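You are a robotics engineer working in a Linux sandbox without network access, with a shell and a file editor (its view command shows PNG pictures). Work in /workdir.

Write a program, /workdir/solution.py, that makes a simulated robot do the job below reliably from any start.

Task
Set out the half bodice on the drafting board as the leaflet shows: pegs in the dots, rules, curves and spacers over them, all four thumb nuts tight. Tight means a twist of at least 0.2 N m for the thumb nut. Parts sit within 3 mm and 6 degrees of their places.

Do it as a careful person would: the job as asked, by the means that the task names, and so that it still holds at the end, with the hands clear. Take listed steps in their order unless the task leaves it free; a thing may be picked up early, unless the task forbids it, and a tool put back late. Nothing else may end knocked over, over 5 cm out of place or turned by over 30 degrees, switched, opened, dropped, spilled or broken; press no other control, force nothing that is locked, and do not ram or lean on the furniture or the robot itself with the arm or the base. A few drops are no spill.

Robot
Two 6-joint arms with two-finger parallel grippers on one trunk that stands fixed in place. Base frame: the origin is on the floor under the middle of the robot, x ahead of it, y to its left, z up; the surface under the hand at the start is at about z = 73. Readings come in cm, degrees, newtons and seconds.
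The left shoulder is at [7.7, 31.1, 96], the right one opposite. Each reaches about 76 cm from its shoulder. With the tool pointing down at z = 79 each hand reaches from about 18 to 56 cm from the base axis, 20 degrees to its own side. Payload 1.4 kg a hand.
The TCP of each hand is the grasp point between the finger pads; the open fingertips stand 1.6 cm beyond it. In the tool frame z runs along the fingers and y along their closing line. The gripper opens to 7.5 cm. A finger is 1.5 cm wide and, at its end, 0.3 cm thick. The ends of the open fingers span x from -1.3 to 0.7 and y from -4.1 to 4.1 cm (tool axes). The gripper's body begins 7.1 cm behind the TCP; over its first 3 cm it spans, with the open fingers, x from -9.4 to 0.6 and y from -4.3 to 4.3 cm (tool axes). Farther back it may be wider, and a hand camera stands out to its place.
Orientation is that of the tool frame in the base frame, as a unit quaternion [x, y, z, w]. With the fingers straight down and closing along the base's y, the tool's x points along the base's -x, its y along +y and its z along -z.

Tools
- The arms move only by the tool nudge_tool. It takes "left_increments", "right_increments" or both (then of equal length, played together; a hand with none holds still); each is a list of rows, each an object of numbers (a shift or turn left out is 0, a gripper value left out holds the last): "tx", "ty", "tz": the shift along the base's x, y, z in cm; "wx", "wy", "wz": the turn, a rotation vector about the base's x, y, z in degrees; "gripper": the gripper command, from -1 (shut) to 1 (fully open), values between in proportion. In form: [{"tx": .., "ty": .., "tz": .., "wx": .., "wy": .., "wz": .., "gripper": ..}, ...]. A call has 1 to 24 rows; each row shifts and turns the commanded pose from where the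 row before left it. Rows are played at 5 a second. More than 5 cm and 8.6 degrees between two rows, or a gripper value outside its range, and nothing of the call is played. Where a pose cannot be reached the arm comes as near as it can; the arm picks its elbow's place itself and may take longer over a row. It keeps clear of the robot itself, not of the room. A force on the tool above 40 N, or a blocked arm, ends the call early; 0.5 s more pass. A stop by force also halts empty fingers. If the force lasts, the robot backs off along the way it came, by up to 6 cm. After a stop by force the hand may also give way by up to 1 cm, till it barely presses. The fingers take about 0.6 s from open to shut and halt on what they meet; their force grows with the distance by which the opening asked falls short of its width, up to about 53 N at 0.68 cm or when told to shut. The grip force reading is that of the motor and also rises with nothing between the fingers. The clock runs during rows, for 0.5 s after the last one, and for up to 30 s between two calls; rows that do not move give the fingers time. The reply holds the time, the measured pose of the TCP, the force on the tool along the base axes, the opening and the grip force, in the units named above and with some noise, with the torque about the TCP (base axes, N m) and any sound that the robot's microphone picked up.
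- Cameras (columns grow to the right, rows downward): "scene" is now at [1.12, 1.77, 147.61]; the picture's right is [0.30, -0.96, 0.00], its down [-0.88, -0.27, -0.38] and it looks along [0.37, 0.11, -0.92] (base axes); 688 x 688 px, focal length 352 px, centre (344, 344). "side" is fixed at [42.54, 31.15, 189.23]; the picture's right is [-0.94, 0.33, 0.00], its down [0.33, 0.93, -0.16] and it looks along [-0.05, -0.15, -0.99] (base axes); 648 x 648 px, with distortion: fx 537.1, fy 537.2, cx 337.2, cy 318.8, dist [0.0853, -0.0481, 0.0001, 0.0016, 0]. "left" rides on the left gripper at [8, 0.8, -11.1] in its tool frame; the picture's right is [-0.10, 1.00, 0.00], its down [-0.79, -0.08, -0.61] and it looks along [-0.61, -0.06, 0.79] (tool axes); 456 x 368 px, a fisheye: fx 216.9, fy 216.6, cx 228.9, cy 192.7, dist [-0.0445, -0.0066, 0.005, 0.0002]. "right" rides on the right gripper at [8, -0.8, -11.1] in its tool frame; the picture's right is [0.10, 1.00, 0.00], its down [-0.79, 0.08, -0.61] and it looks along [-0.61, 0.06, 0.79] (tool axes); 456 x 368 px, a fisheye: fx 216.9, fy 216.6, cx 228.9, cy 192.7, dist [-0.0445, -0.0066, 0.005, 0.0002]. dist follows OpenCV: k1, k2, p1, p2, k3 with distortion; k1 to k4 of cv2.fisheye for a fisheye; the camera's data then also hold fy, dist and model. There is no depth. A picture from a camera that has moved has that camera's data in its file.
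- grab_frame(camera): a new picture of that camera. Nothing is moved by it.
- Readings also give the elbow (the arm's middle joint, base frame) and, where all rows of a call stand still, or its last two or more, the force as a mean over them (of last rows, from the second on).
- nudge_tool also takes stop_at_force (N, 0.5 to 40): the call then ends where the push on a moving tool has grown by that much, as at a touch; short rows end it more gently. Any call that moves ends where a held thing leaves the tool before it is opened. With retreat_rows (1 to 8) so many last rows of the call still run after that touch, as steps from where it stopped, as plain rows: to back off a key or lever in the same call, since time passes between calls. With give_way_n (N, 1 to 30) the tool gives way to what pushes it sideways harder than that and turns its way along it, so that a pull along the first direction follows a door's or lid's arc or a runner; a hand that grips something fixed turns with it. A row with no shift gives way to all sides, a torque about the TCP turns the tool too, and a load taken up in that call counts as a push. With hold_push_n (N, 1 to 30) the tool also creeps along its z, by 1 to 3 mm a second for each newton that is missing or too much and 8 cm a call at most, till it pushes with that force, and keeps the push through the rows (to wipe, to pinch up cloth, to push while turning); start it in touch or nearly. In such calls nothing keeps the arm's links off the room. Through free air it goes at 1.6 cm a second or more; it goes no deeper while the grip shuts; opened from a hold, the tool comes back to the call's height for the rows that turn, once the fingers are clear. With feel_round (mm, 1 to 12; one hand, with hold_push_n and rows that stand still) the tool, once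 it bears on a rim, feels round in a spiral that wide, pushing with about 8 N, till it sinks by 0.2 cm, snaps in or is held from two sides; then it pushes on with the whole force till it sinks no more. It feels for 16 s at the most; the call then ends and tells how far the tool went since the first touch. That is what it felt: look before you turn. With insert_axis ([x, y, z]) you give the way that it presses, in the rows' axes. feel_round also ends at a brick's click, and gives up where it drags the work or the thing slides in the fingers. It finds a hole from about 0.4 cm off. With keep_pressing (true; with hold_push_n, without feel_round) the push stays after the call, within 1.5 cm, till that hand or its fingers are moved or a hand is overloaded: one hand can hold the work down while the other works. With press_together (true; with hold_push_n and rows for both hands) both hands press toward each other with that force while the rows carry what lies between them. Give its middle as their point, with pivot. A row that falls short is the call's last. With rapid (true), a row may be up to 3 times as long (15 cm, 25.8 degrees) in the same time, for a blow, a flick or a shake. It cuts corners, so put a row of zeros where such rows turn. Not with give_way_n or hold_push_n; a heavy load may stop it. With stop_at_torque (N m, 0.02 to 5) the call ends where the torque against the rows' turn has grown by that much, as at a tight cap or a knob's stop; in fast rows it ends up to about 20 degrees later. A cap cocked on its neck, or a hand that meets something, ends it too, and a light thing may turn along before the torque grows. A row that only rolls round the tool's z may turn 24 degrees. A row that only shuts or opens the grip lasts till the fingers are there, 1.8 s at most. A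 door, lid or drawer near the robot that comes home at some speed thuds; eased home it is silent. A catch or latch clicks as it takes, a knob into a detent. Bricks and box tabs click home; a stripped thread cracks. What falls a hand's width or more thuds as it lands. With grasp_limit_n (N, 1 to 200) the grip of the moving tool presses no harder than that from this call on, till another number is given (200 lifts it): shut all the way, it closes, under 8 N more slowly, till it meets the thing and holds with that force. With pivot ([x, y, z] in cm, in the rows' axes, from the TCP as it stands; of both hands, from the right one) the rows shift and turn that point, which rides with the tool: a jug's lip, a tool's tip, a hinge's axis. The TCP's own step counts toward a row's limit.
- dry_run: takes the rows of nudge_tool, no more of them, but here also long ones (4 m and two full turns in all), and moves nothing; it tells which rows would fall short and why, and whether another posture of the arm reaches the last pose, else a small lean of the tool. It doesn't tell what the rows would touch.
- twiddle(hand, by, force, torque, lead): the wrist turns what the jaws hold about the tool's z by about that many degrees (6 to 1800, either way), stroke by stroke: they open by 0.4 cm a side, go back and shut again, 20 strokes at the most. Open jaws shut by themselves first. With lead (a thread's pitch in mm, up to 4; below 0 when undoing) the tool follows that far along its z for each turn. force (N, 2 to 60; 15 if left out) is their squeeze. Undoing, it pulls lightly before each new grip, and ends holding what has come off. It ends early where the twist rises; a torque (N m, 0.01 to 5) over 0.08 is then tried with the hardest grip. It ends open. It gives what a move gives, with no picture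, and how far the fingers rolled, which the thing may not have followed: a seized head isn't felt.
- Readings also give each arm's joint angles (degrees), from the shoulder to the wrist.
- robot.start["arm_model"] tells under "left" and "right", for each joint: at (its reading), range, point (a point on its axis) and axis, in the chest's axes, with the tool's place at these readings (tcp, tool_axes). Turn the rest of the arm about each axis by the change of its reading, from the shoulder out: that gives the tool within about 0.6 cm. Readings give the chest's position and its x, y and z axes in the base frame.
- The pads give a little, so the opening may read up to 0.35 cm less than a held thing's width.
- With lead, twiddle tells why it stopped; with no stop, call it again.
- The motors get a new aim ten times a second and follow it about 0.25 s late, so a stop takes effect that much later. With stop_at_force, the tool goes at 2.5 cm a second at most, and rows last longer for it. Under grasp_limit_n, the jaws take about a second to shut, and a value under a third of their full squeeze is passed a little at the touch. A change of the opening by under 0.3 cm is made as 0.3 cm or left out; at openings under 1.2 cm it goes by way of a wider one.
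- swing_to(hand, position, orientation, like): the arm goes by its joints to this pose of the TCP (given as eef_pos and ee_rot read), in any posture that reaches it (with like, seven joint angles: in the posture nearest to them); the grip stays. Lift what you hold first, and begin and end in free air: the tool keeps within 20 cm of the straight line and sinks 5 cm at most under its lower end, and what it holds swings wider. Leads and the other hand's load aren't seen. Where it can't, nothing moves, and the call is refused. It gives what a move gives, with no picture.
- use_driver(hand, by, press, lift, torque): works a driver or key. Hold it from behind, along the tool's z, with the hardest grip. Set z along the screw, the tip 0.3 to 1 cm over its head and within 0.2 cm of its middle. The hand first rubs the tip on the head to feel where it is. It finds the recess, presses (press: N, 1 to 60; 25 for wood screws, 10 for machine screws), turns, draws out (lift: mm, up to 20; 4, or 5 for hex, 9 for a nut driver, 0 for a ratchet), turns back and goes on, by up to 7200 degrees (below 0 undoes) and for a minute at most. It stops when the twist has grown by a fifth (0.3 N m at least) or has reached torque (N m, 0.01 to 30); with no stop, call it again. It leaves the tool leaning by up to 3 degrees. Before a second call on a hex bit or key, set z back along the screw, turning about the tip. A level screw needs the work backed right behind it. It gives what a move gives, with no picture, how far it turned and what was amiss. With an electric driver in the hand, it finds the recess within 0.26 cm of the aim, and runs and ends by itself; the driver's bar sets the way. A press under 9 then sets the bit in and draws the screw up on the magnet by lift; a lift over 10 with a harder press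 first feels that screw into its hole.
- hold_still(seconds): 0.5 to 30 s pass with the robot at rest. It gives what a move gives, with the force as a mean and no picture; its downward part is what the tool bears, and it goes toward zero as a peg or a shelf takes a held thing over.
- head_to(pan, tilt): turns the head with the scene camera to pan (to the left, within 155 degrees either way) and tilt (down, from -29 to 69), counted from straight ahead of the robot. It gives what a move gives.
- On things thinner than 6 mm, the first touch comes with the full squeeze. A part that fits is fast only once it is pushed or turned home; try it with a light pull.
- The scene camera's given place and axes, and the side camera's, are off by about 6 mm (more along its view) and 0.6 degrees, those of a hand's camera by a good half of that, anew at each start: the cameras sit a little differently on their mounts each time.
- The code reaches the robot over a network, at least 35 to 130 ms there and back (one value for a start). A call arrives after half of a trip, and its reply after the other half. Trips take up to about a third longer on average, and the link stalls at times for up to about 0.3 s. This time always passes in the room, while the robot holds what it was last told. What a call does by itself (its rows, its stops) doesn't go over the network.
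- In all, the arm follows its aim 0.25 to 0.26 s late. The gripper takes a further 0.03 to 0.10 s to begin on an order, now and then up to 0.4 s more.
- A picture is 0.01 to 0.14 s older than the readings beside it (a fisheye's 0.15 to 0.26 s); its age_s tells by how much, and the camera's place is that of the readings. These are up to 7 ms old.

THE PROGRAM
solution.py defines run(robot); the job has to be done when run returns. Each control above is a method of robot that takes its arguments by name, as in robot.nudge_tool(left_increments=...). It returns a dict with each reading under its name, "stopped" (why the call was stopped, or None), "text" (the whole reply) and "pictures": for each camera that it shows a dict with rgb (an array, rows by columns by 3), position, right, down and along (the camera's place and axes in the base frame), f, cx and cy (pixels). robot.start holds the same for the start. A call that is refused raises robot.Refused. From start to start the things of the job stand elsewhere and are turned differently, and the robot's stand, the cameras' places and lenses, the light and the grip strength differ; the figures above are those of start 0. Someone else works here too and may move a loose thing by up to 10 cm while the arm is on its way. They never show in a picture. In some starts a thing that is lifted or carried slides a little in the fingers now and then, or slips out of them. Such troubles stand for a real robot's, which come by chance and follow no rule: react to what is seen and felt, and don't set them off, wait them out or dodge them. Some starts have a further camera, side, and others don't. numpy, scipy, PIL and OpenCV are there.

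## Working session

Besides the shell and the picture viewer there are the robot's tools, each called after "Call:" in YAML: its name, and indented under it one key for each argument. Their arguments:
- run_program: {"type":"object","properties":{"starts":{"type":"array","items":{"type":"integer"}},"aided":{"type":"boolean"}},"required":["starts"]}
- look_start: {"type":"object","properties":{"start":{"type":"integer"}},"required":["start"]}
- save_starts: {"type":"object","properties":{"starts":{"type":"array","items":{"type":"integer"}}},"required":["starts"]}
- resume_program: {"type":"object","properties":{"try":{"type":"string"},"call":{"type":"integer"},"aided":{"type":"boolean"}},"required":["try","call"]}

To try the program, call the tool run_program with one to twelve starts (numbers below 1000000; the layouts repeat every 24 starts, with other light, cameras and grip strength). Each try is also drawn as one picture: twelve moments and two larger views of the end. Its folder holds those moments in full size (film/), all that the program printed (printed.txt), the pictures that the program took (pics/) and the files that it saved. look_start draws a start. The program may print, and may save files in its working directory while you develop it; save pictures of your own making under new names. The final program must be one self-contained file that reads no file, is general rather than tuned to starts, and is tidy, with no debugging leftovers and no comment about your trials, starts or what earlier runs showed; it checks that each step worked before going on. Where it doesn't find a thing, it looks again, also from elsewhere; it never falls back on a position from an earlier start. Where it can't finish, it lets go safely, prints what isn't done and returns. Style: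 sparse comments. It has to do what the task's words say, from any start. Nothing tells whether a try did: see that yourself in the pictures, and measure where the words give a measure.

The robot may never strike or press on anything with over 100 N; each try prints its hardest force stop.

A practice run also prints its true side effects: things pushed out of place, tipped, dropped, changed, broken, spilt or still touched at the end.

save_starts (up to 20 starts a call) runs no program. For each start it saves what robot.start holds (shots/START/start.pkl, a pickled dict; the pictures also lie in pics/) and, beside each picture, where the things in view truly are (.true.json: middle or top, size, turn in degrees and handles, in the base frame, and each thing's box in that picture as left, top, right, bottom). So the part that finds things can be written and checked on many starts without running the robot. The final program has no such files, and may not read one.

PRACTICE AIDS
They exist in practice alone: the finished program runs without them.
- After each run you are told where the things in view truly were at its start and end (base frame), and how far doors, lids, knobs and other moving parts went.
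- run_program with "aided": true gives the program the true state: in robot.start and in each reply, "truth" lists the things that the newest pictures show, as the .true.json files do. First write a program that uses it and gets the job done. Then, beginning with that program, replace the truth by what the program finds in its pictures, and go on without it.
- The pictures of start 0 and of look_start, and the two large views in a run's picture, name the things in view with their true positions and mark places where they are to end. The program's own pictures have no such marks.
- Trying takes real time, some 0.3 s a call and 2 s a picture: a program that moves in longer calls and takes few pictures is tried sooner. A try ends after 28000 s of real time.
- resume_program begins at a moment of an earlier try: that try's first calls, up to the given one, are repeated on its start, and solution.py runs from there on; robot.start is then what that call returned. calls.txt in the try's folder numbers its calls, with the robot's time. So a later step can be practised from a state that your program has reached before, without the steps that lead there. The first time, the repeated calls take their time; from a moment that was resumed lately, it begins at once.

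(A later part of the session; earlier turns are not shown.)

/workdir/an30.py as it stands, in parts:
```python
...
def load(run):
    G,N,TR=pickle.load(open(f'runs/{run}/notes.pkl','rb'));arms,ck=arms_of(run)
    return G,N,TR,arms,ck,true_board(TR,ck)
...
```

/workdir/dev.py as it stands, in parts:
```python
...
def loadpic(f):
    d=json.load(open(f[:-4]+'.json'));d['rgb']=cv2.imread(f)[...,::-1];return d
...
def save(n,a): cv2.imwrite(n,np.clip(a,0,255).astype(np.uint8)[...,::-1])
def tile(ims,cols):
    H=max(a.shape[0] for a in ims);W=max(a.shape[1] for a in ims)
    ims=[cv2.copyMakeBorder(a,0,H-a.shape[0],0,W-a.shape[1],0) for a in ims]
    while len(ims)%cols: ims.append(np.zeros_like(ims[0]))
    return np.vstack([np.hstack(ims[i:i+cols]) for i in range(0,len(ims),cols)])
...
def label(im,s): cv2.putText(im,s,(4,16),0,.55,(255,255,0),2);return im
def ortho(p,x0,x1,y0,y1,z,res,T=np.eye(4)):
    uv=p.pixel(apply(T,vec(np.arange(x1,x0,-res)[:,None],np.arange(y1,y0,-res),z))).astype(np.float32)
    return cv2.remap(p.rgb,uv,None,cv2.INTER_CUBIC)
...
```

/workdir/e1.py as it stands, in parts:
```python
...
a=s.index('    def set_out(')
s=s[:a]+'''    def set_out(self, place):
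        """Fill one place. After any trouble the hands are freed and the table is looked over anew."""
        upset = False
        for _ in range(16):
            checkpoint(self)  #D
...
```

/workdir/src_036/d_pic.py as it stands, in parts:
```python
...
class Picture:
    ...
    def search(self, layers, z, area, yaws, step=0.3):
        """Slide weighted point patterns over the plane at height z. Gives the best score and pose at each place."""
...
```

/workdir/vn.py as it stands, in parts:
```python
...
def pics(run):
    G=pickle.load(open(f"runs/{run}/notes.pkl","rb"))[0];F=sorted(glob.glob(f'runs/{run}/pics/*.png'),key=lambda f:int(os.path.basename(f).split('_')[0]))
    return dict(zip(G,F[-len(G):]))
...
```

Call:
run_program:
  starts: [1,5,9,10,17,18]
  aided: true

```text
start 1: the program ran to its end; ended at 780 s after 398 calls; force stops 0; side effects: none; picture: runs/038_start1/film.png
truly, at the start (base frame, cm): drafting board middle [37.1, 5.7, 75.9], turned -89.0 degrees; brass peg middle [57.1, 29.6, 75.8], turned 106.0 degrees; brass peg middle [58.2, 25.7, 75.8], turned 106.0 degrees; brass peg middle [59.3, 21.9, 75.8], turned 106.0 degrees; brass peg middle [60.5, 18.1, 75.8], turned 106.0 degrees; brass peg middle [61.6, 14.2, 75.8], turned 106.0 degrees; blue centre line rule middle [43.6, 35.9, 73.4], turned -3.0 degrees; red armhole line rule middle [36.4, 47.8, 73.4], turned 1.0 degrees; green side seam rule middle [32.0, -22.9, 73.4], turned -4.0 degrees; yellow chest line rule middle [43.2, 42.4, 73.4], turned -177.0 degrees; orange waist line rule middle [39.8, 59.7, 73.4], turned -21.0 degrees; purple neckline curve middle [28.4, -33.3, 73.4], turned -90.0 degrees; teal shoulder rule middle [51.4, -26.7, 73.4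], turned 84.0 degrees; pink armhole curve middle [47.1, -42.6, 73.4], turned 126.0 degrees; black spacer middle [56.1, -12.1, 73.4], turned -28.0 degrees; black spacer middle [56.2, 3.5, 73.4], turned 136.0 degrees
truly, at the end (base frame, cm): drafting board middle [37.1, 5.7, 75.9], turned -89.0 degrees; brass peg middle [49.1, 22.8, 75.6], turned 61.0 degrees; brass peg middle [53.2, 24.8, 75.3], turned 87.0 degrees; brass peg middle [62.2, 22.6, 74.3], turned 79.0 degrees; brass peg middle [59.9, 18.2, 75.8], turned 110.0 degrees; brass peg middle [61.3, 14.4, 75.8], turned 110.0 degrees; blue centre line rule middle [43.6, 35.9, 73.4], turned -3.0 degrees; red armhole line rule middle [36.0, 21.7, 75.6], turned -62.0 degrees; green side seam rule middle [31.5, -20.1, 73.4], turned 0.0 degrees; yellow chest line rule middle [42.9, 14.4, 76.3], turned -179.0 degrees; orange waist line rule middle [39.5, 59.5, 73.4], turned -22.0 degrees; purple neckline curve middle [28.4, -33.3, 73.4], turned -90.0 degrees; teal shoulder rule middle [51.4, -26.7, 73.4], turned 84.0 degrees; pink armhole curve middle [47.1, -42.6, 73.4], turned 126.0 degrees; black spacer middle [56.5, -17.3, 73.4], turned -28.0 degrees; black spacer middle [45.8, 21.0, 75.6], turned 150.0 degrees

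start 5: the program ran to its end; ended at 826 s after 418 calls; force stops 0; side effects: none; picture: runs/038_start5/film.png
truly, at the start (base frame, cm): drafting board middle [33.5, 17.0, 75.9], turned -90.0 degrees; brass peg middle [56.0, 33.8, 75.8], turned 91.0 degrees; brass peg middle [56.0, 29.8, 75.8], turned 91.0 degrees; brass peg middle [56.1, 25.8, 75.8], turned 91.0 degrees; brass peg middle [56.1, 21.8, 75.8], turned 91.0 degrees; brass peg middle [56.2, 17.8, 75.8], turned 91.0 degrees; blue centre line rule middle [39.7, 46.0, 73.4], turned 0.0 degrees; red armhole line rule middle [33.0, 56.9, 73.4], turned 1.0 degrees; green side seam rule middle [29.8, -11.9, 73.4], turned -6.0 degrees; yellow chest line rule middle [41.5, 51.7, 73.4], turned -179.0 degrees; orange waist line rule middle [32.5, 67.1, 73.4], turned 151.0 degrees; purple neckline curve middle [22.3, -21.9, 73.4], turned -84.0 degrees; teal shoulder rule middle [47.2, -16.9, 73.4], turned 69.0 degrees; pink armhole curve middle [37.9, -27.2, 73.4], turned -87.0 degrees; black spacer middle [53.6, 1.5, 73.4], turned 74.0 degrees; black spacer middle [53.2, 6.8, 73.4], turned 4.0 degrees
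truly, at the end (base frame, cm): drafting board middle [33.5, 17.0, 75.9], turned -90.0 degrees; brass peg middle [47.6, 24.0, 77.5], turned 108.0 degrees; brass peg middle [44.6, 31.5, 75.6], turned 118.0 degrees; brass peg middle [50.1, 28.0, 75.3], turned 141.0 degrees; brass peg middle [55.8, 21.8, 75.8], turned 93.0 degrees; brass peg middle [56.0, 17.9, 75.8], turned 93.0 degrees; blue centre line rule middle [39.7, 46.0, 73.4], turned 0.0 degrees; red armhole line rule middle [35.6, 45.1, 74.7], turned -27.0 degrees; green side seam rule middle [25.9, -2.6, 75.6], turned -44.0 degrees; yellow chest line rule middle [33.5, 14.4, 75.6], turned -180.0 degrees; orange waist line rule middle [41.3, 59.4, 73.4], turned 160.0 degrees; purple neckline curve middle [22.3, -21.9, 73.4], turned -84.0 degrees; teal shoulder rule middle [47.2, -16.9, 73.4], turned 69.0 degrees; pink armhole curve middle [37.9, -27.2, 73.4], turned -87.0 degrees; black spacer middle [43.9, 23.9, 75.6], turned 120.0 degrees; black spacer middle [44.7, 29.7, 75.6], turned 28.0 degrees

start 9: the program ran to its end; ended at 713 s after 351 calls; force stops 0; side effects: none; picture: runs/038_start9/film.png
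truly, at the start (base frame, cm): drafting board middle [36.8, 12.4, 75.9], turned -89.0 degrees; brass peg middle [58.4, 35.6, 75.8], turned 89.0 degrees; brass peg middle [58.3, 31.6, 75.8], turned 89.0 degrees; brass peg middle [58.2, 27.6, 75.8], turned 89.0 degrees; brass peg middle [58.2, 23.6, 75.8], turned 89.0 degrees; brass peg middle [58.1, 19.6, 75.8], turned 89.0 degrees; blue centre line rule middle [41.5, 40.5, 73.4], turned 0.0 degrees; red armhole line rule middle [36.7, 53.3, 73.4], turned 1.0 degrees; green side seam rule middle [31.3, -17.6, 73.4], turned 4.0 degrees; yellow chest line rule middle [47.6, 46.8, 73.4], turned -180.0 degrees; orange waist line rule middle [39.2, 61.8, 73.4], turned -175.0 degrees; purple neckline curve middle [29.8, -28.8, 73.4], turned -94.0 degrees; teal shoulder rule middle [58.5, -33.7, 73.4], turned -61.0 degrees; pink armhole curve middle [44.5, -37.1, 73.4], turned 118.0 degrees; black spacer middle [56.3, 14.1, 73.4], turned 26.0 degrees; black spacer middle [56.8, -10.5, 73.4], turned 151.0 degrees
truly, at the end (base frame, cm): drafting board middle [36.8, 12.4, 75.9], turned -89.0 degrees; brass peg middle [58.1, 35.6, 75.8], turned 88.0 degrees; brass peg middle [61.0, 31.8, 74.5], turned 94.0 degrees; brass peg middle [57.8, 27.6, 75.8], turned 88.0 degrees; brass peg middle [29.7, 30.1, 76.0], turned 46.0 degrees; brass peg middle [56.1, 20.5, 77.1], turned 87.0 degrees; blue centre line rule middle [41.5, 40.5, 73.4], turned 0.0 degrees; red armhole line rule middle [30.7, 55.4, 73.4], turned 1.0 degrees; green side seam rule middle [32.5, -15.6, 73.4], turned 12.0 degrees; yellow chest line rule middle [47.2, 46.7, 73.4], turned -180.0 degrees; orange waist line rule middle [39.0, 61.8, 73.4], turned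 -175.0 degrees; purple neckline curve middle [29.8, -28.8, 73.4], turned -94.0 degrees; teal shoulder rule middle [58.5, -33.7, 73.4], turned -61.0 degrees; pink armhole curve middle [44.5, -37.1, 73.4], turned 118.0 degrees; black spacer middle [53.9, 13.9, 73.4], turned 27.0 degrees; black spacer middle [56.1, -11.0, 74.0], turned 107.0 degrees

start 10: the program ran to its end; ended at 794 s after 378 calls; force stops 0; side effects: none; picture: runs/038_start10/film.png
truly, at the start (base frame, cm): drafting board middle [33.1, 12.1, 75.9], turned -93.0 degrees; brass peg middle [56.1, 33.4, 75.8], turned 86.0 degrees; brass peg middle [55.9, 29.4, 75.8], turned 86.0 degrees; brass peg middle [55.6, 25.5, 75.8], turned 86.0 degrees; brass peg middle [55.3, 21.5, 75.8], turned 86.0 degrees; brass peg middle [55.0, 17.5, 75.8], turned 86.0 degrees; blue centre line rule middle [39.8, 40.7, 73.4], turned 1.0 degrees; red armhole line rule middle [27.8, 50.9, 73.4], turned 0.0 degrees; green side seam rule middle [29.8, -18.0, 73.4], turned 1.0 degrees; yellow chest line rule middle [39.7, 46.1, 73.4], turned 180.0 degrees; orange waist line rule middle [44.8, 58.9, 73.4], turned 14.0 degrees; purple neckline curve middle [25.1, -27.4, 73.4], turned -78.0 degrees; teal shoulder rule middle [47.5, -25.4, 73.4], turned 96.0 degrees; pink armhole curve middle [37.4, -27.4, 73.4], turned -90.0 degrees; black spacer middle [56.4, 1.6, 73.4], turned -19.0 degrees; black spacer middle [58.6, 12.6, 73.4], turned 7.0 degrees
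truly, at the end (base frame, cm): drafting board middle [33.1, 12.1, 75.9], turned -93.0 degrees; brass peg middle [56.0, 33.5, 75.8], turned 84.0 degrees; brass peg middle [55.5, 29.5, 75.8], turned 84.0 degrees; brass peg middle [40.9, 13.7, 77.5], turned 114.0 degrees; brass peg middle [46.5, 25.1, 77.5], turned 124.0 degrees; brass peg middle [50.2, 21.2, 75.3], turned 40.0 degrees; blue centre line rule middle [39.8, 40.6, 73.4], turned 1.0 degrees; red armhole line rule middle [26.5, 20.0, 76.0], turned -93.0 degrees; green side seam rule middle [21.8, 1.2, 75.6], turned 95.0 degrees; yellow chest line rule middle [41.2, 41.2, 74.2], turned 175.0 degrees; orange waist line rule middle [44.2, 58.7, 73.4], turned 14.0 degrees; purple neckline curve middle [25.1, -27.4, 73.4], turned -78.0 degrees; teal shoulder rule middle [47.5, -25.4, 73.4], turned 96.0 degrees; pink armhole curve middle [37.4, -27.4, 73.4], turned -90.0 degrees; black spacer middle [27.2, 30.2, 75.6], turned -82.0 degrees; black spacer middle [36.6, 2.2, 75.6], turned -37.0 degrees

start 17: the program ran to its end; ended at 772 s after 391 calls; force stops 0; side effects: none; picture: runs/038_start17/film.png
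truly, at the start (base frame, cm): drafting board middle [32.5, 13.0, 75.9], turned -91.0 degrees; brass peg middle [53.1, 29.7, 75.8], turned 98.0 degrees; brass peg middle [53.6, 25.7, 75.8], turned 98.0 degrees; brass peg middle [54.2, 21.8, 75.8], turned 98.0 degrees; brass peg middle [54.8, 17.8, 75.8], turned 98.0 degrees; brass peg middle [55.3, 13.8, 75.8], turned 98.0 degrees; blue centre line rule middle [39.2, 40.5, 73.4], turned 1.0 degrees; red armhole line rule middle [31.3, 53.8, 73.4], turned -7.0 degrees; green side seam rule middle [28.0, -14.2, 73.4], turned -1.0 degrees; yellow chest line rule middle [42.6, 47.0, 73.4], turned 179.0 degrees; orange waist line rule middle [33.4, 61.3, 73.4], turned 8.0 degrees; purple neckline curve middle [22.8, -26.9, 73.4], turned -96.0 degrees; teal shoulder rule middle [53.0, -14.3, 73.4], turned 175.0 degrees; pink armhole curve middle [35.1, -31.1, 73.4], turned 89.0 degrees; black spacer middle [55.8, -6.2, 73.4], turned 93.0 degrees; black spacer middle [53.7, 3.5, 73.4], turned 83.0 degrees
truly, at the end (base frame, cm): drafting board middle [32.5, 13.0, 75.9], turned -91.0 degrees; brass peg middle [50.3, 28.3, 75.3], turned 75.0 degrees; brass peg middle [45.0, 28.1, 77.5], turned 137.0 degrees; brass peg middle [53.0, 21.8, 77.1], turned 101.0 degrees; brass peg middle [54.5, 17.8, 75.8], turned 100.0 degrees; brass peg middle [55.2, 13.8, 75.8], turned 100.0 degrees; blue centre line rule middle [39.2, 40.5, 73.4], turned 1.0 degrees; red armhole line rule middle [35.2, 44.6, 73.4], turned -6.0 degrees; green side seam rule middle [25.4, -11.0, 75.5], turned 53.0 degrees; yellow chest line rule middle [41.8, 47.1, 73.4], turned 175.0 degrees; orange waist line rule middle [41.3, 53.4, 73.4], turned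 7.0 degrees; purple neckline curve middle [22.8, -26.9, 73.4], turned -96.0 degrees; teal shoulder rule middle [53.0, -14.3, 73.4], turned 175.0 degrees; pink armhole curve middle [35.1, -31.1, 73.4], turned 89.0 degrees; black spacer middle [55.2, -7.7, 74.0], turned 102.0 degrees; black spacer middle [49.1, 16.1, 73.4], turned 90.0 degrees

start 18: the program ran to its end; ended at 820 s after 420 calls; force stops 0; side effects: none; picture: runs/038_start18/film.png
truly, at the start (base frame, cm): drafting board middle [31.8, 16.6, 75.9], turned -90.0 degrees; brass peg middle [53.0, 36.5, 75.8], turned 89.0 degrees; brass peg middle [52.9, 32.5, 75.8], turned 89.0 degrees; brass peg middle [52.8, 28.5, 75.8], turned 89.0 degrees; brass peg middle [52.7, 24.5, 75.8], turned 89.0 degrees; brass peg middle [52.6, 20.5, 75.8], turned 89.0 degrees; blue centre line rule middle [35.1, 46.1, 73.4], turned 1.0 degrees; red armhole line rule middle [28.7, 60.4, 73.4], turned -18.0 degrees; green side seam rule middle [31.2, -12.4, 73.4], turned -3.0 degrees; yellow chest line rule middle [35.0, 51.1, 73.4], turned -180.0 degrees; orange waist line rule middle [35.8, 70.7, 73.4], turned -13.0 degrees; purple neckline curve middle [22.0, -22.5, 73.4], turned -85.0 degrees; teal shoulder rule middle [49.8, -19.4, 73.4], turned 91.0 degrees; pink armhole curve middle [35.0, -25.0, 73.4], turned -83.0 degrees; black spacer middle [53.6, 50.8, 73.4], turned 158.0 degrees; black spacer middle [57.0, 9.8, 73.4], turned 83.0 degrees
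truly, at the end (base frame, cm): drafting board middle [31.8, 16.6, 75.9], turned -90.0 degrees; brass peg middle [49.0, 35.1, 74.0], turned 85.0 degrees; brass peg middle [24.7, 34.4, 76.0], turned 92.0 degrees; brass peg middle [52.1, 28.3, 77.1], turned 91.0 degrees; brass peg middle [52.7, 24.4, 75.8], turned 91.0 degrees; brass peg middle [52.5, 20.5, 75.8], turned 92.0 degrees; blue centre line rule middle [35.1, 46.1, 73.4], turned 1.0 degrees; red armhole line rule middle [30.9, 31.4, 75.6], turned -67.0 degrees; green side seam rule middle [28.9, -11.1, 73.4], turned 8.0 degrees; yellow chest line rule middle [39.1, 39.2, 76.0], turned -180.0 degrees; orange waist line rule middle [49.3, 14.8, 75.5], turned -140.0 degrees; purple neckline curve middle [22.0, -22.5, 73.4], turned -85.0 degrees; teal shoulder rule middle [49.8, -19.4, 73.4], turned 91.0 degrees; pink armhole curve middle [35.0, -25.0, 73.4], turned -83.0 degrees; black spacer middle [43.1, 42.3, 73.4], turned 155.0 degrees; black spacer middle [56.0, 10.2, 73.4], turned 82.0 degrees
```

```bash
cd /workdir; for d in runs/038_*; do echo == $d; grep -E "DROP|TROUBLE|EXC" $d/notes.txt | cut -d' ' -f4- | cut -c1-130; done
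```

```text
== runs/038_start1
DROP 137 peg 0.70 [51.93 21.7  80.4 ] ([49.1, 22.8, 75.6], 61.0, 90)
DROP 169 peg 0.15 [53.32 25.04 79.57] ([49.1, 22.8, 75.6], 61.0, 90)
DROP 199 peg 0.00 [58.34 22.38 80.35] ([62.2, 22.6, 74.3], 79.0, 118)
DROP 223 spacer 0.70 [46.14 21.15 80.6 ] ([45.8, 21.0, 75.6], 150.0, 0)
TROUBLE the spacer is not where it was
DROP 256 spacer 1.00 [30.26 13.31 80.92] ([45.8, 21.0, 75.6], 150.0, 0)
DROP 276 nut 0.50 [ 47.3  -22.21  80.66] None
DROP 296 nut 1.00 [36.13 -6.84 80.84] None
DROP 314 nut 0.00 [ 62.17 -20.96  79.89] None
DROP 334 green 0.15 [ 31.86 -20.24  80.87] ([31.5, -20.1, 73.4], 0.0, 0)
DROP 355 red 0.70 [36.14 21.92 80.99] ([36.0, 21.7, 75.6], -62.0, 0)
DROP 378 orange 0.00 [39.67 60.04 80.55] ([39.5, 59.5, 73.4], -22.0, 0)
DROP 398 yellow 0.70 [43.24 14.59 80.9 ] ([42.9, 14.4, 76.3], -179.0, 5)
== runs/038_start10
DROP 137 peg 0.50 [50.01 20.65 80.73] None
DROP 161 peg 0.30 [46.4  25.05 80.25] None
DROP 181 peg 0.50 [40.74 13.57 80.29] None
DROP 201 spacer 0.50 [46.53 22.05 80.45] ([58.6, 12.6, 73.4], 7.0, 0)
DROP 222 spacer 1.00 [27.3  30.05 81.4 ] ([27.2, 30.2, 75.6], -82.0, 0)
DROP 242 spacer 1.00 [36.47  1.89 80.96] ([36.6, 2.2, 75.6], -37.0, 0)
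DROP 261 nut 0.70 [ 45.73 -17.96  81.01] None
DROP 281 nut 0.30 [ 44.52 -13.06  80.01] None
DROP 301 nut 0.00 [ 60.08 -23.08  80.06] None
DROP 322 green 1.00 [21.67  1.05 81.26] ([21.8, 1.2, 75.6], 95.0, 0)
DROP 342 red 1.00 [26.49 19.75 81.2 ] ([26.5, 20.0, 76.0], -93.0, 2)
DROP 359 orange 0.00 [44.43 58.69 80.3 ] ([44.2, 58.7, 73.4], 14.0, 0)
DROP 378 yellow 0.15 [41.23 40.3  80.42] ([41.2, 41.2, 74.2], 175.0, 0)
== runs/038_start17
DROP 135 peg 0.30 [50.16 28.17 80.6 ] None
DROP 158 peg 0.30 [44.83 28.1  80.25] None
DROP 178 peg 0.00 [53.03 21.58 80.49] None
DROP 198 spacer 0.30 [50.65 15.04 80.38] ([49.1, 16.1, 73.4], 90.0, 0)
DROP 223 spacer 0.30 [ 41.42 -11.97  80.37] ([55.8, -6.2, 73.4], 93.0, 0)
DROP 242 spacer 0.00 [55.41 -6.89 80.26] ([55.2, -7.7, 74.0], 102.0, 90)
DROP 264 nut 0.00 [ 53.11 -20.18  80.08] None
DROP 286 nut 0.70 [33.85 -7.35 80.36] None
DROP 309 nut 0.00 [53.73 -1.89 80.16] None
DROP 331 green 0.30 [25.95 -9.24 80.29] ([25.4, -11.0, 75.5], 53.0, 13)
DROP 350 red 0.30 [34.41 42.07 80.74] ([34.2, 41.6, 74.8], -30.0, 9)
DROP 371 orange 0.15 [41.21 53.34 80.39] ([41.3, 53.4, 73.4], 7.0, 0)
DROP 391 yellow 0.00 [42.15 46.77 80.42] ([41.8, 47.1, 73.4], 175.0, 0)
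== runs/038_start18
DROP 143 peg 0.15 [50.8  34.83 79.72] ([48.9, 35.1, 74.3], 82.0, 61)
DROP 172 peg 1.00 [24.61 34.   81.13] ([48.9, 35.1, 74.2], 82.0, 63)
DROP 201 peg 0.00 [52.2  28.11 80.5 ] ([49.0, 35.1, 74.0], 85.0, 72)
DROP 232 spacer 0.50 [44.08 42.71 80.16] ([43.1, 42.3, 73.4], 155.0, 0)
DROP 252 spacer 0.15 [52.33 19.15 80.49] ([57.0, 9.8, 73.4], 83.0, 0)
DROP 274 spacer 0.00 [57.12  9.75 80.57] ([56.0, 10.2, 73.4], 82.0, 0)
DROP 297 nut 1.00 [43.85 -3.97 80.43] None
DROP 316 nut 0.00 [ 56.73 -20.5   80.16] None
DROP 337 nut 0.15 [50.23  9.38 79.57] None
DROP 362 green 0.15 [29.61 -9.73 79.79] ([28.9, -11.1, 73.4], 8.0, 0)
DROP 381 red 0.70 [31.02 31.13 80.98] ([30.9, 31.4, 75.6], -67.0, 0)
DROP 401 orange 0.70 [48.37 14.46 80.8 ] ([49.3, 14.8, 75.5], -140.0, 3)
DROP 420 yellow 0.30 [38.87 38.95 80.72] ([39.1, 39.2, 76.0], -180.0, 3)
== runs/038_start5
DROP 136 peg 0.50 [50.06 27.88 80.06] None
DROP 157 peg 0.30 [46.65 32.6  80.16] ([44.7, 31.3, 75.6], 118.0, 90)
DROP 188 peg 0.30 [47.19 23.96 80.13] ([44.7, 31.3, 75.6], 118.0, 90)
DROP 226 spacer 0.70 [43.78 30.83 80.8 ] ([44.7, 29.7, 75.6], 28.0, 0)
DROP 247 spacer 0.50 [43.58 23.91 80.62] ([43.9, 23.9, 75.6], 120.0, 0)
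DROP 272 spacer 0.30 [54.62  1.97 79.99] ([43.9, 23.9, 75.6], 120.0, 0)
DROP 296 nut 1.00 [45.02 -3.37 81.21] None
DROP 316 nut 0.70 [38.76 -1.1  80.22] None
DROP 338 nut 0.50 [52.83  0.18 80.  ] None
DROP 363 green 0.50 [25.42 -2.87 80.41] ([25.9, -2.6, 75.6], -44.0, 0)
DROP 382 red 0.30 [35.37 44.74 80.61] ([35.6, 45.1, 74.7], -27.0, 12)
DROP 400 orange 0.15 [41.05 58.28 80.38] ([40.9, 58.1, 73.8], 156.0, 4)
DROP 418 yellow 1.00 [33.17 14.32 81.11] ([33.5, 14.4, 75.6], -180.0, 0)
== runs/038_start9
DROP 138 peg 0.15 [56.79 20.71 80.09] None
DROP 158 peg 1.00 [30.4  30.39 81.33] None
DROP 178 peg 0.00 [58.29 31.69 80.42] ([61.0, 31.8, 74.5], 94.0, 123)
DROP 196 spacer 0.00 [56.83 14.52 80.31] ([53.9, 13.9, 73.4], 27.0, 0)
DROP 216 spacer 0.50 [45.13 21.43 80.63] ([53.9, 13.9, 73.4], 27.0, 0)
DROP 234 spacer 0.00 [ 57.39 -10.38  80.34] ([56.1, -11.0, 74.0], 107.0, 90)
DROP 254 nut 1.00 [49.39 -7.69 80.99] None
DROP 274 nut 1.00 [28.11 -7.81 81.03] None
DROP 293 nut 0.50 [48.63 -2.47 80.13] None
DROP 313 green 0.30 [ 31.8  -11.99  81.04] ([32.5, -15.6, 73.4], 12.0, 0)
DROP 335 orange 0.00 [39.55 62.25 80.47] ([39.0, 61.8, 73.4], -175.0, 0)
DROP 351 yellow 0.00 [48.04 47.03 80.31] ([47.2, 46.7, 73.4], -180.0, 0)
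```

```bash
cd /workdir && cat > an55.py <<'E'
from vn import *
import re
ims=[]
for d in sorted(glob.glob('runs/038_*')):
    run=d[5:];N=pickle.load(open(f'runs/{run}/notes.pkl','rb'))[1];P=pics(run)
    for l in open(d+'/notes.txt'):
        m=re.search(r'DROP (\d+) (\w+) (\S+) \[([^\]]*)\]',l)
        if not m or m[2] not in sys.argv[1:]: continue
        n=int(m[1]);p=Picture(loadpic(P[n]));p.place=[x for x in N if x[1]==n][0][2];x,y,z=np.array(m[4].split(),float)
        im=ortho(p,x-9,x+9,y-9,y+9,74.5,0.07);im*=230/np.percentile(im,98);ims.append(label(im,run[9:]+' '+m[1]))
save('v/a.png',tile(ims,6))
E
python3 an55.py nut
```

```text
(no output)
```

View /workdir/v/a.png

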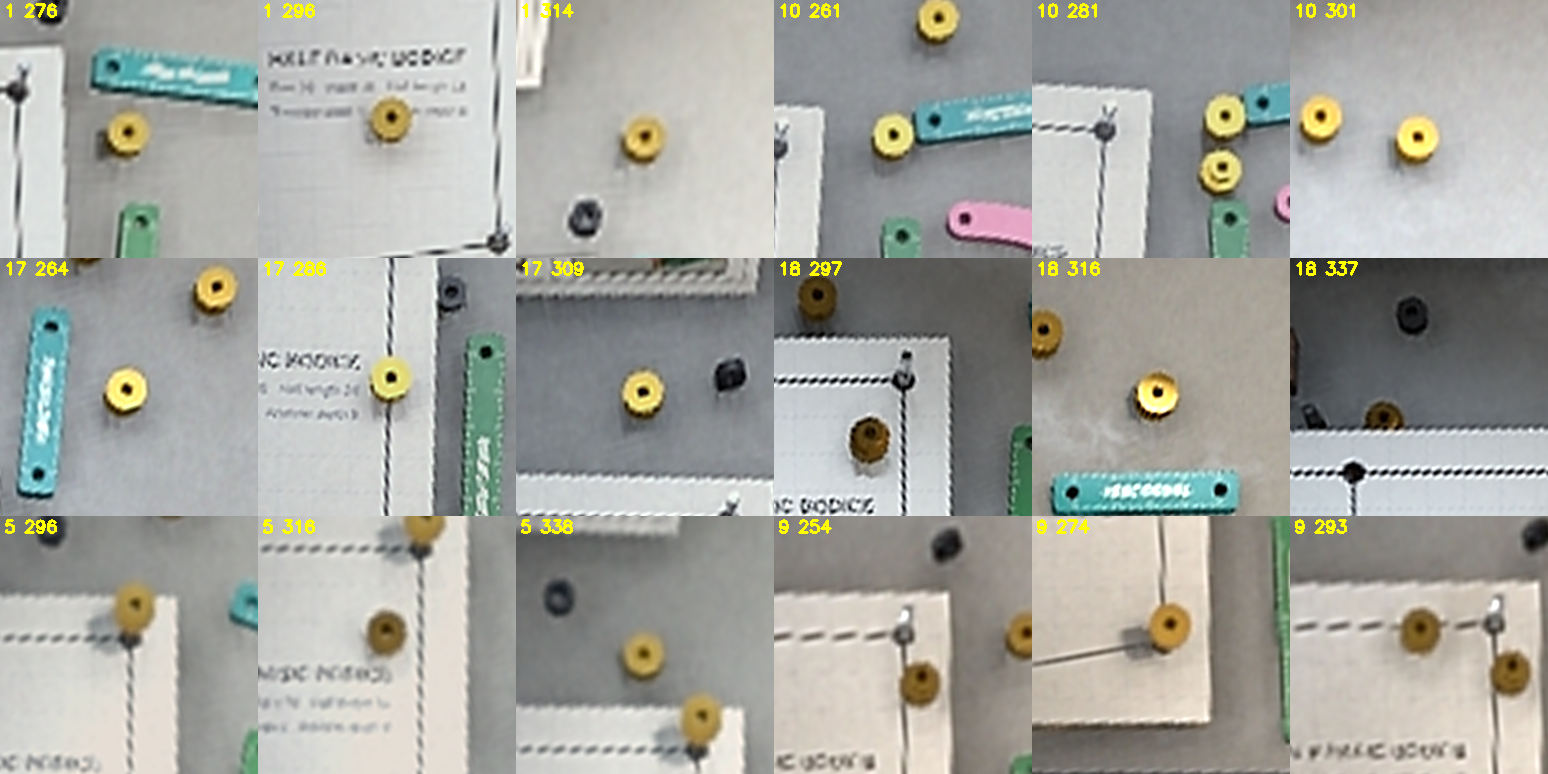

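```bash
cd /workdir && ls && wc -l src/*.py && cat final.sh mk.sh ed.py && cat src/a_geom.py src/b_kin.py src/c_parts.py
```

```text
__pycache__
an1.py
an10.py
an11.py
an12.py
an13.py
an14.py
an15.py
an16.py
an17.py
an18.py
an19.py
an2.py
an20.py
an21.py
an22.py
an23.py
an24.py
an25.py
an26.py
an27.py
an28.py
an29.py
an3.py
an30.py
an31.py
an32.py
an33.py
an34.py
an35.py
an36.py
an37.py
an38.py
an4.py
an40.py
an41.py
an42.py
an43.py
an44.py
an45.py
an46.py
an47.py
an48.py
an49.py
an5.py
an50.py
an51.py
an52.py
an53.py
an54.py
an55.py
an6.py
an7.py
an8.py
an9.py
blob.py
cam.py
ck.py
dev.py
devnote.py
discs.pkl
e1.py
ed.py
exp1.py
exp10.py
exp11.py
exp12.py
exp13.py
exp14.py
exp15.py
exp16.py
exp17.py
exp18.py
exp19.py
exp2.py
exp3.py
exp4.py
exp5.py
exp6.py
exp7.py
exp8.py
exp9.py
final.sh
kin.py
ln.sh
main.py
mk.sh
mont.py
pics
runs
shots
sm.py
solution.py
src
src_031
src_033
src_034
src_036
start0
t1.py
tab.py
trk.py
v
vm.py
vn.py
  123 src/a_geom.py
   84 src/b_kin.py
  148 src/c_parts.py
  253 src/d_pic.py
  227 src/e_arm.py
  328 src/f_table.py
  184 src/g_plan.py
  166 src/h_stock.py
  363 src/i_hands.py
   79 src/j_job.py
 1955 total
#!/bin/sh
cat src/*.py | grep -v '#D$' > solution.py
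python3 -c "import solution" && python3 -m pyflakes solution.py 2>/dev/null
wc solution.py
#!/bin/sh
cat src/*.py "$@" > solution.py
def sub(f,a,b):
    f='src/'+[x for x in __import__('os').listdir('src') if x.startswith(f)][0]
    s=open(f).read();assert s.count(a)==1,(f,a,s.count(a));open(f,'w').write(s.replace(a,b))
import cv2
import numpy as np
from scipy.optimize import least_squares
from scipy.spatial.transform import Rotation

rad, deg, norm, inv = np.radians, np.degrees, np.linalg.norm, np.linalg.inv
UP = np.array([0.0, 0.0, 1.0])


class Trouble(Exception):
    """A step did not work out."""


# ---------------------------------------------------------------- geometry (cm, radians)

def rot(v):
    return Rotation.from_rotvec(v).as_matrix()


def rotvec(R):
    return Rotation.from_matrix(R).as_rotvec()


def about(axis, angle):
    """Rotation matrices about x, y or z (0, 1, 2) for an array of angles."""
    angle = np.asarray(angle, float)
    R = np.zeros(angle.shape + (3, 3))
    i, j = (axis + 1) % 3, (axis + 2) % 3
    R[..., axis, axis] = 1
    R[..., i, i] = R[..., j, j] = np.cos(angle)
    R[..., j, i] = np.sin(angle)
    R[..., i, j] = -np.sin(angle)
    return R


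def pose(R=np.eye(3), p=(0, 0, 0)):
    T = np.zeros(np.broadcast_shapes(np.shape(R)[:-2], np.shape(p)[:-1]) + (4, 4))
    T[..., :3, :3], T[..., :3, 3], T[..., 3, 3] = R, p, 1
    return T


def vec(*parts):
    return np.stack(np.broadcast_arrays(*parts), -1).astype(float)


def flat(x, y, z, yaw):
    return pose(about(2, yaw), vec(x, y, z))


def shift(p):
    return pose(p=np.asarray(p, float))


def lift(z):
    return shift(vec(0, 0, z))


def apply(T, X):
    origin = T[:3, 3] if T.ndim == 2 else T[..., None, :3, 3]
    return np.asarray(X, float) @ np.swapaxes(T[..., :3, :3], -1, -2) + origin


def move(R, v):
    return np.einsum("...ij,...j->...i", R, np.asarray(v, float))


def yaw_of(T):
    return np.arctan2(T[..., 1, 0], T[..., 0, 0])


def levelled(T, z):
    return flat(T[0, 3], T[1, 3], z, yaw_of(T))


def wrap(a):
    return (a + np.pi) % (2 * np.pi) - np.pi


def unit(v):
    return v / (norm(v, axis=-1, keepdims=True) + 1e-12)


def between(A, B, t):
    w = rotvec(B[:3, :3] @ A[:3, :3].T)
    return pose(rot(np.outer(t, w)) @ A[:3, :3], A[:3, 3] + np.outer(t, B[:3, 3] - A[:3, 3]))


def eased(n):
    t = np.arange(1, n + 1) / n
    return t * t * (3 - 2 * t)


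def pointing(yaw, tilt=0.0):
    """Tool orientation with level jaws, the fingers leaning away from the camera by tilt."""
    return about(2, yaw) @ about(1, np.pi - np.asarray(tilt))


def resample(points, step):
    """Evenly spaced points along a polyline, and its direction at each."""
    points = np.asarray(points, float)
    s = np.r_[0, np.cumsum(norm(np.diff(points, axis=0), axis=1))]
    n = max(1, round(s[-1] / step))
    at = (np.arange(n) + 0.5) * s[-1] / n

    def point(t):
        return np.stack([np.interp(t, s, c) for c in points.T], -1)

    return point(at), unit(point(at + 0.05) - point(at - 0.05))


def ring(centre, radius, n):
    a = (np.arange(n) + 0.5) * 2 * np.pi / n
    return centre + radius * vec(np.cos(a), np.sin(a), 0), vec(-np.sin(a), np.cos(a), 0)


def joined(pairs):
    return [np.concatenate(column) for column in zip(*pairs)]


def box(half_x, half_y):
    return vec(half_x * np.array([-1, 1, 1, -1, -1]), half_y * np.array([-1, -1, 1, 1, -1]), 0)


# ---------------------------------------------------------------- the robot's build
# Joints: heading, shoulder, elbow, wrist pitch, wrist roll, spin.

SHOULDER, UPPER, FORE, WRIST, HAND = np.array(
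    [[2.0, 0, 0], [0, 0, 26.4], [-6.0, 0, 24.5], [0, 0, 7.4], [4.46, 0, 16.6]])
LOW, HIGH = rad([-125, -50, 26, -83, -65, -114]), rad([125, 108, 162, 85, 65, 114])
LEAST_BEND = rad(11)
STIFFNESS = np.array([8000, 8000, 8000, 1000, 1000, 1000])  # N cm/rad
BACKLASH = rad([0.175, 0.08, 0.03, 0.07, 0.09, 0.09])
FRICTION = rad([0.37, 1.1, 0.65, 0.6, 0.6, 0.55]) + BACKLASH
PLATE_X, PLATE_Y, PLATE_Z = 16.4, 41.5, (84.0, 86.2)
TIP_FRONT, TIP_BACK, TIP_Z = 0.65, -0.6, 1.6
# A finger's sections: z, the x of its back edge, its thickness.
FINGER = [(1.6, -0.6, 0.25), (1.0, -1.1, 0.33), (0.3, -1.8, 0.42), (-0.5, -2.5, 0.53), (-1.3, -3.3, 0.65),
          (-2.5, -4.4, 1.1), (-4.2, -6.0, 1.7), (-7.0, -9.4, 2.5)]


def chain(q):
    """Joint axes, joint places and tool pose, from the foot of the arm."""
    R1 = about(2, q[..., 0])
    R2, R3, R4 = (R1 @ about(1, q[..., 1:k].sum(-1)) for k in (2, 3, 4))
    R5 = R4 @ about(0, q[..., 4])
    R6 = R5 @ about(2, q[..., 5])
    p2 = move(R1, SHOULDER)
    p3 = p2 + move(R2, UPPER)
    p4 = p3 + move(R3, FORE)
    p5 = p4 + move(R4, WRIST)
    axes = np.stack([R1[..., 2], R1[..., 1], R1[..., 1], R1[..., 1], R4[..., 0], R5[..., 2]], -2)
    return axes, np.stack([0 * p2, p2, p3, p4, p5, p5], -2), pose(R6, p5 + move(R6, HAND))


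def jacobian(q, points):
    """How points given in the tool's frame move with each joint: points x 3 x 6."""
    axes, places, T = chain(q)
    return np.swapaxes(np.cross(axes, apply(T, points)[:, None] - places), 1, 2)


def unchain(T):
    R = T[..., :3, :3]
    w = T[..., :3, 3] - move(R, HAND)
    heading = np.arctan2(w[..., 1], w[..., 0])
    L = about(2, -heading) @ R
    roll = -np.arcsin(np.clip(L[..., 1, 2], -1, 1))
    pitch = np.arctan2(L[..., 0, 2], L[..., 2, 2]) % (2 * np.pi)
    spin = np.arctan2(L[..., 1, 0], L[..., 1, 1])
    x = np.hypot(w[..., 0], w[..., 1]) - SHOULDER[0] - WRIST[2] * np.sin(pitch)
    z = w[..., 2] - WRIST[2] * np.cos(pitch)
    a, b = norm(UPPER), norm(FORE)
    bend = np.arccos(np.clip((x * x + z * z - a * a - b * b) / (2 * a * b), -1, np.cos(LEAST_BEND)))
    shoulder = np.arctan2(x, z) - np.arctan2(b * np.sin(bend), a + b * np.cos(bend))
    elbow = bend - np.arctan2(FORE[0], FORE[2])
    return np.stack([heading, shoulder, elbow, pitch - shoulder - elbow, roll, spin], -1)


def slack(q):
    """Degrees left to the nearest joint limit."""
    return deg(np.minimum(q - LOW, HIGH - q).min(-1))


def finger_points(opening, sections=FINGER, sides=(-1, 1)):
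    return np.array([(x, side * (opening / 2 + y), z) for z, back, thick in sections for side in sides
                     for y in (0, thick) for x in np.linspace(TIP_FRONT, back, 3 if z > -1 else 5)])


def lowest_corner(T, opening):
    """The height of the lowest corner of the fingertips, for a tool pose."""
    return apply(T, finger_points(opening, FINGER[:1]))[..., 2].min(-1)


def off_plate(X, under=-np.inf):
    """How far each set of points keeps from the plate that the arms stand on."""
    x, y, z = np.moveaxis(X, -1, 0)
    return np.where(z > under, np.max([x - PLATE_X, np.abs(y) - PLATE_Y, z - PLATE_Z[1]], 0), np.inf).min(-1)


def grid(*axes):
    return np.stack(np.meshgrid(*axes, indexing="ij"), -1).reshape(-1, len(axes)).astype(float)


HOUSING = grid(np.linspace(-9.4, 0.6, 5), np.linspace(-4.3, 4.3, 4), (-7.1, -10))
CAMERA = grid((-1.5, 1.5), (-1.5, 0, 1.5), (0, 1.5, 3)) @ about(1, rad(142.3)).T + (8, 0, -11.1)
BODY = np.vstack([HOUSING, CAMERA, grid((-8, -1), (-3.5, 3.5), (-16, -24)), vec((6, 3.5, 1), 0, (-13, -13.5, -14))])


# ---------------------------------------------------------------- the kit
# The pattern is drafted in inches: u from the nape to the waist, v from the centre line outward.

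TABLE, TOP, THICK = 73.0, 75.2, 0.8
BOARD = box(23.5, 15.0)
RACK = box(10.0, 1.6)
RACK_TOP = 74.8
PEG_LENGTH, PEG_IN_RACK, PEG_DEPTH = 4.6, 73.5, 1.5
GOLD, WOOD = 72, 42
# How far each hue may stray downward and upward.
HUE_GAPS = {4: (45, 20), 31: (18, 14), WOOD: (25, 20), 52: (14, 16), GOLD: (24, 30), 76: (17, 35), 170: (50, 32),
            214: (32, 26), 251: (26, 32), 300: (32, 42)}


def spot(u, v):
    return vec((np.asarray(u) - 8) * 2.54, (4.75 - np.asarray(v)) * 2.54, 0)


DOTS = dict(neck=spot(3, 0), chest=spot(9, 0), shoulder=spot(1, 7.5), mid=spot(5, 7.5), arm=spot(9, 7.5))
STUDS = dict(nape=spot(0, 3.5), under=spot(9, 9.5), side=spot(16, 8.5), waist=spot(16, 0))
STUD_HEIGHT = dict(nape=3.6, under=3.6, side=2.8, waist=2.8)
PINS = {**DOTS, **STUDS}
QUARTER = np.linspace(0, np.pi / 2, 40)
NECKLINE = spot(3 * np.cos(QUARTER), 3.5 * np.sin(QUARTER))
ARMHOLE = spot(5 + 4 * np.sin(QUARTER), 9.5 - 2 * np.cos(QUARTER))


def drawn_lines():
    strokes = [((0, 0), (16, 0)), ((0, 0), (0, 7.5)), ((0, 7.5), (5, 7.5)), ((7, 7.5), (9, 7.5)), ((9, 0), (9, 9)),
               ((9, 9.5), (16, 8.5)), ((16, 0), (16, 8.5)), ((0.25, 4.5), (1, 7.5))]
    X, D = joined([resample([spot(*a), spot(*b)], 0.5) for a, b in strokes])
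    clear = norm(X[:, None] - list(PINS.values()), axis=2).min(1) > 1.1
    return X[clear], D[clear]


LINES = drawn_lines()
DOT_RIMS = joined([ring(dot, 0.75, 14) for dot in DOTS.values()])
BOARD_RIM = resample(BOARD, 0.8)


class Slab:
    """A flat part: a band of even width along a spine, with holes. Its origin is the middle of its underside."""

    def __init__(self, hue, spine, holes, width, corner, height=THICK, collar=0.0):
        self.hue, self.width, self.height, self.collar = hue, width, height, collar
        self.round = len(spine) == 1
        self.spine, ways = (np.array(spine), vec([1], 0, 0)) if self.round else resample(spine, 0.5)
        self.home = self.spine.mean(0)
        self.spine, self.holes = self.spine - self.home, np.array(holes) - self.home
        self.headings = np.arctan2(ways[:, 1], ways[:, 0])
        r, c = width / 2, width / 2 - corner
        arc = corner * vec(np.sin(QUARTER), -np.cos(QUARTER), 0) + (c, -c, 0)
        cap = np.vstack([arc, arc[::-1] * (1, -1, 1)])
        side = r * np.cross(ways, UP)
        loop = np.vstack([self.spine + side, apply(flat(*self.holes[-1], self.headings[-1]), cap),
                          (self.spine - side)[::-1], apply(flat(*self.holes[0], self.headings[0] + np.pi), cap)])
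        self.outline, self.ways = resample(np.vstack([loop, loop[:1]]), 0.2 if self.round else 0.35)
        straight = not self.round and np.ptp(self.headings) < 0.01
        self.reversible = straight and len(holes) > 1 and norm(self.holes + self.holes[::-1]) < 0.1
        self.lopsided = straight and not self.reversible
        self.core = np.vstack([self.spine, self.holes]) + UP * height / 2

    def silhouette(self, eye):
        """The outline as seen from eye: where a wall shows, its lower edge."""
        wall = np.sum((eye - self.outline) * np.cross(self.ways, UP), 1) > 0
        X, D = self.outline + np.outer(np.where(wall, self.collar, self.height), UP), self.ways
        if self.round and norm(eye[:2]) > eye[2]:
            z = np.outer(np.linspace(self.collar, self.height, 6)[1:-1], UP)
            turn = np.arccos(self.width / 2 / max(norm(eye[:2]), self.width))
            flanks = [about(2, side * turn) @ unit(eye * (1, 1, 0)) * self.width / 2 for side in (1, -1)]
            return joined([(X, D), (z + flanks[0], 0 * z + UP), (z + flanks[1], 0 * z - UP)])
        return X, D

    def wall_top(self, eye):
        wall = np.sum(unit((eye - self.outline) * (1, 1, 0)) * np.cross(self.ways, UP), 1) > 0.4
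        return self.outline[wall] + UP * self.height, self.ways[wall]

    def hole_rims(self):
        X, D = joined([ring(hole + UP * self.height, 0.46, 12) for hole in self.holes])
        return X, -D


class Peg:
    hue, width, height, round, lopsided = GOLD, 0.8, PEG_LENGTH, True, False
    core = vec(0, 0, np.linspace(0.2, 4.4, 9))
    outline = ring(0, 0.4, 8)[0]
    holes = np.zeros((1, 3))

    @staticmethod
    def silhouette(eye):
        """The sides and the top as seen from eye."""
        near = unit(eye * (1, 1, 0))
        right = np.cross(UP, near)
        z = np.outer(np.linspace(0.7, 3.9, 14), UP)
        a = np.linspace(-0.9, 0.9, 5)[:, None]
        out, way = np.cos(a) * near + np.sin(a) * right, np.cos(a) * right - np.sin(a) * near
        return joined([(z + 0.4 * right, 0 * z + UP), (z - 0.4 * right, 0 * z - UP), (PEG_LENGTH * UP - 0.24 * out, -way)])

    @staticmethod
    def tip(eye):
        """The outline of the chamfered tip."""
        right, a = unit(np.cross(UP, eye)), np.linspace(-0.6, 0.6, 9)[:, None]
        ways = np.cos(a) * np.cross(right, unit(eye)) + np.sin(a) * right
        end, shoulder = 0.21 * unit(ways * (1, 1, 0)), 0.4 * unit(ways * (1, 1, 0)) + 0.35 * UP
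        return np.where(np.sum((end - shoulder) * ways, 1)[:, None] > 0, end, shoulder), np.cross(unit(eye), ways)


def rule(hue, *pins):
    return Slab(hue, [PINS[pins[0]], PINS[pins[-1]]], [PINS[p] for p in pins], 2.6, 0.5), pins


def curve(hue, line, *pins):
    return Slab(hue, line, [PINS[p] for p in pins], 2.4, 1.2), pins


PARTS = dict(green=rule(170, "under", "side"), red=rule(31, "shoulder", "mid", "arm"),
             blue=rule(251, "neck", "chest", "waist"), orange=rule(52, "waist", "side"),
             yellow=rule(76, "chest", "arm", "under"), purple=curve(300, NECKLINE, "neck", "nape"),
             pink=curve(4, ARMHOLE, "mid", "under"), teal=rule(214, "nape", "shoulder"))
PEG = Peg()
SPACER = Slab(None, [0 * UP], [0 * UP], 2.2, 1.1)
NUT = Slab(GOLD, [0 * UP], [0 * UP], 2.76, 1.38, 1.4, 0.5)


class Place:
    """Where something is to end, and the mouths where it meets its pins or its hole, in the board's frame."""

    def __init__(self, name, shape, pins, level):
        self.name, self.shape = name, shape
        self.pose = shift((PINS[pins[0]] if shape.round else shape.home) + level * UP)
        tops = [0 if shape is PEG else STUD_HEIGHT.get(pin, PEG_LENGTH - PEG_DEPTH) for pin in pins]
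        self.studs = np.array([pin in STUDS for pin in pins])
        self.mouths = np.array([PINS[pin] for pin in pins]) + np.outer(tops, UP)


def layer(level, *names):
    return [Place(f"the {name} part", *PARTS[name], level * THICK) for name in names]


def on_pins(what, shape, **levels):
    return [Place(f"the {what} at the {pin} point", shape, [pin], level * THICK) for pin, level in levels.items()]


STEPS = (on_pins("peg", PEG, **dict.fromkeys(DOTS, -PEG_DEPTH / THICK)) + layer(0, "green", "red", "blue")
         + on_pins("spacer", SPACER, nape=0, shoulder=1, mid=1) + layer(1, "orange", "yellow", "purple")
         + layer(2, "pink", "teal") + on_pins("thumb nut", NUT, waist=2, side=2, nape=3, under=3))
```

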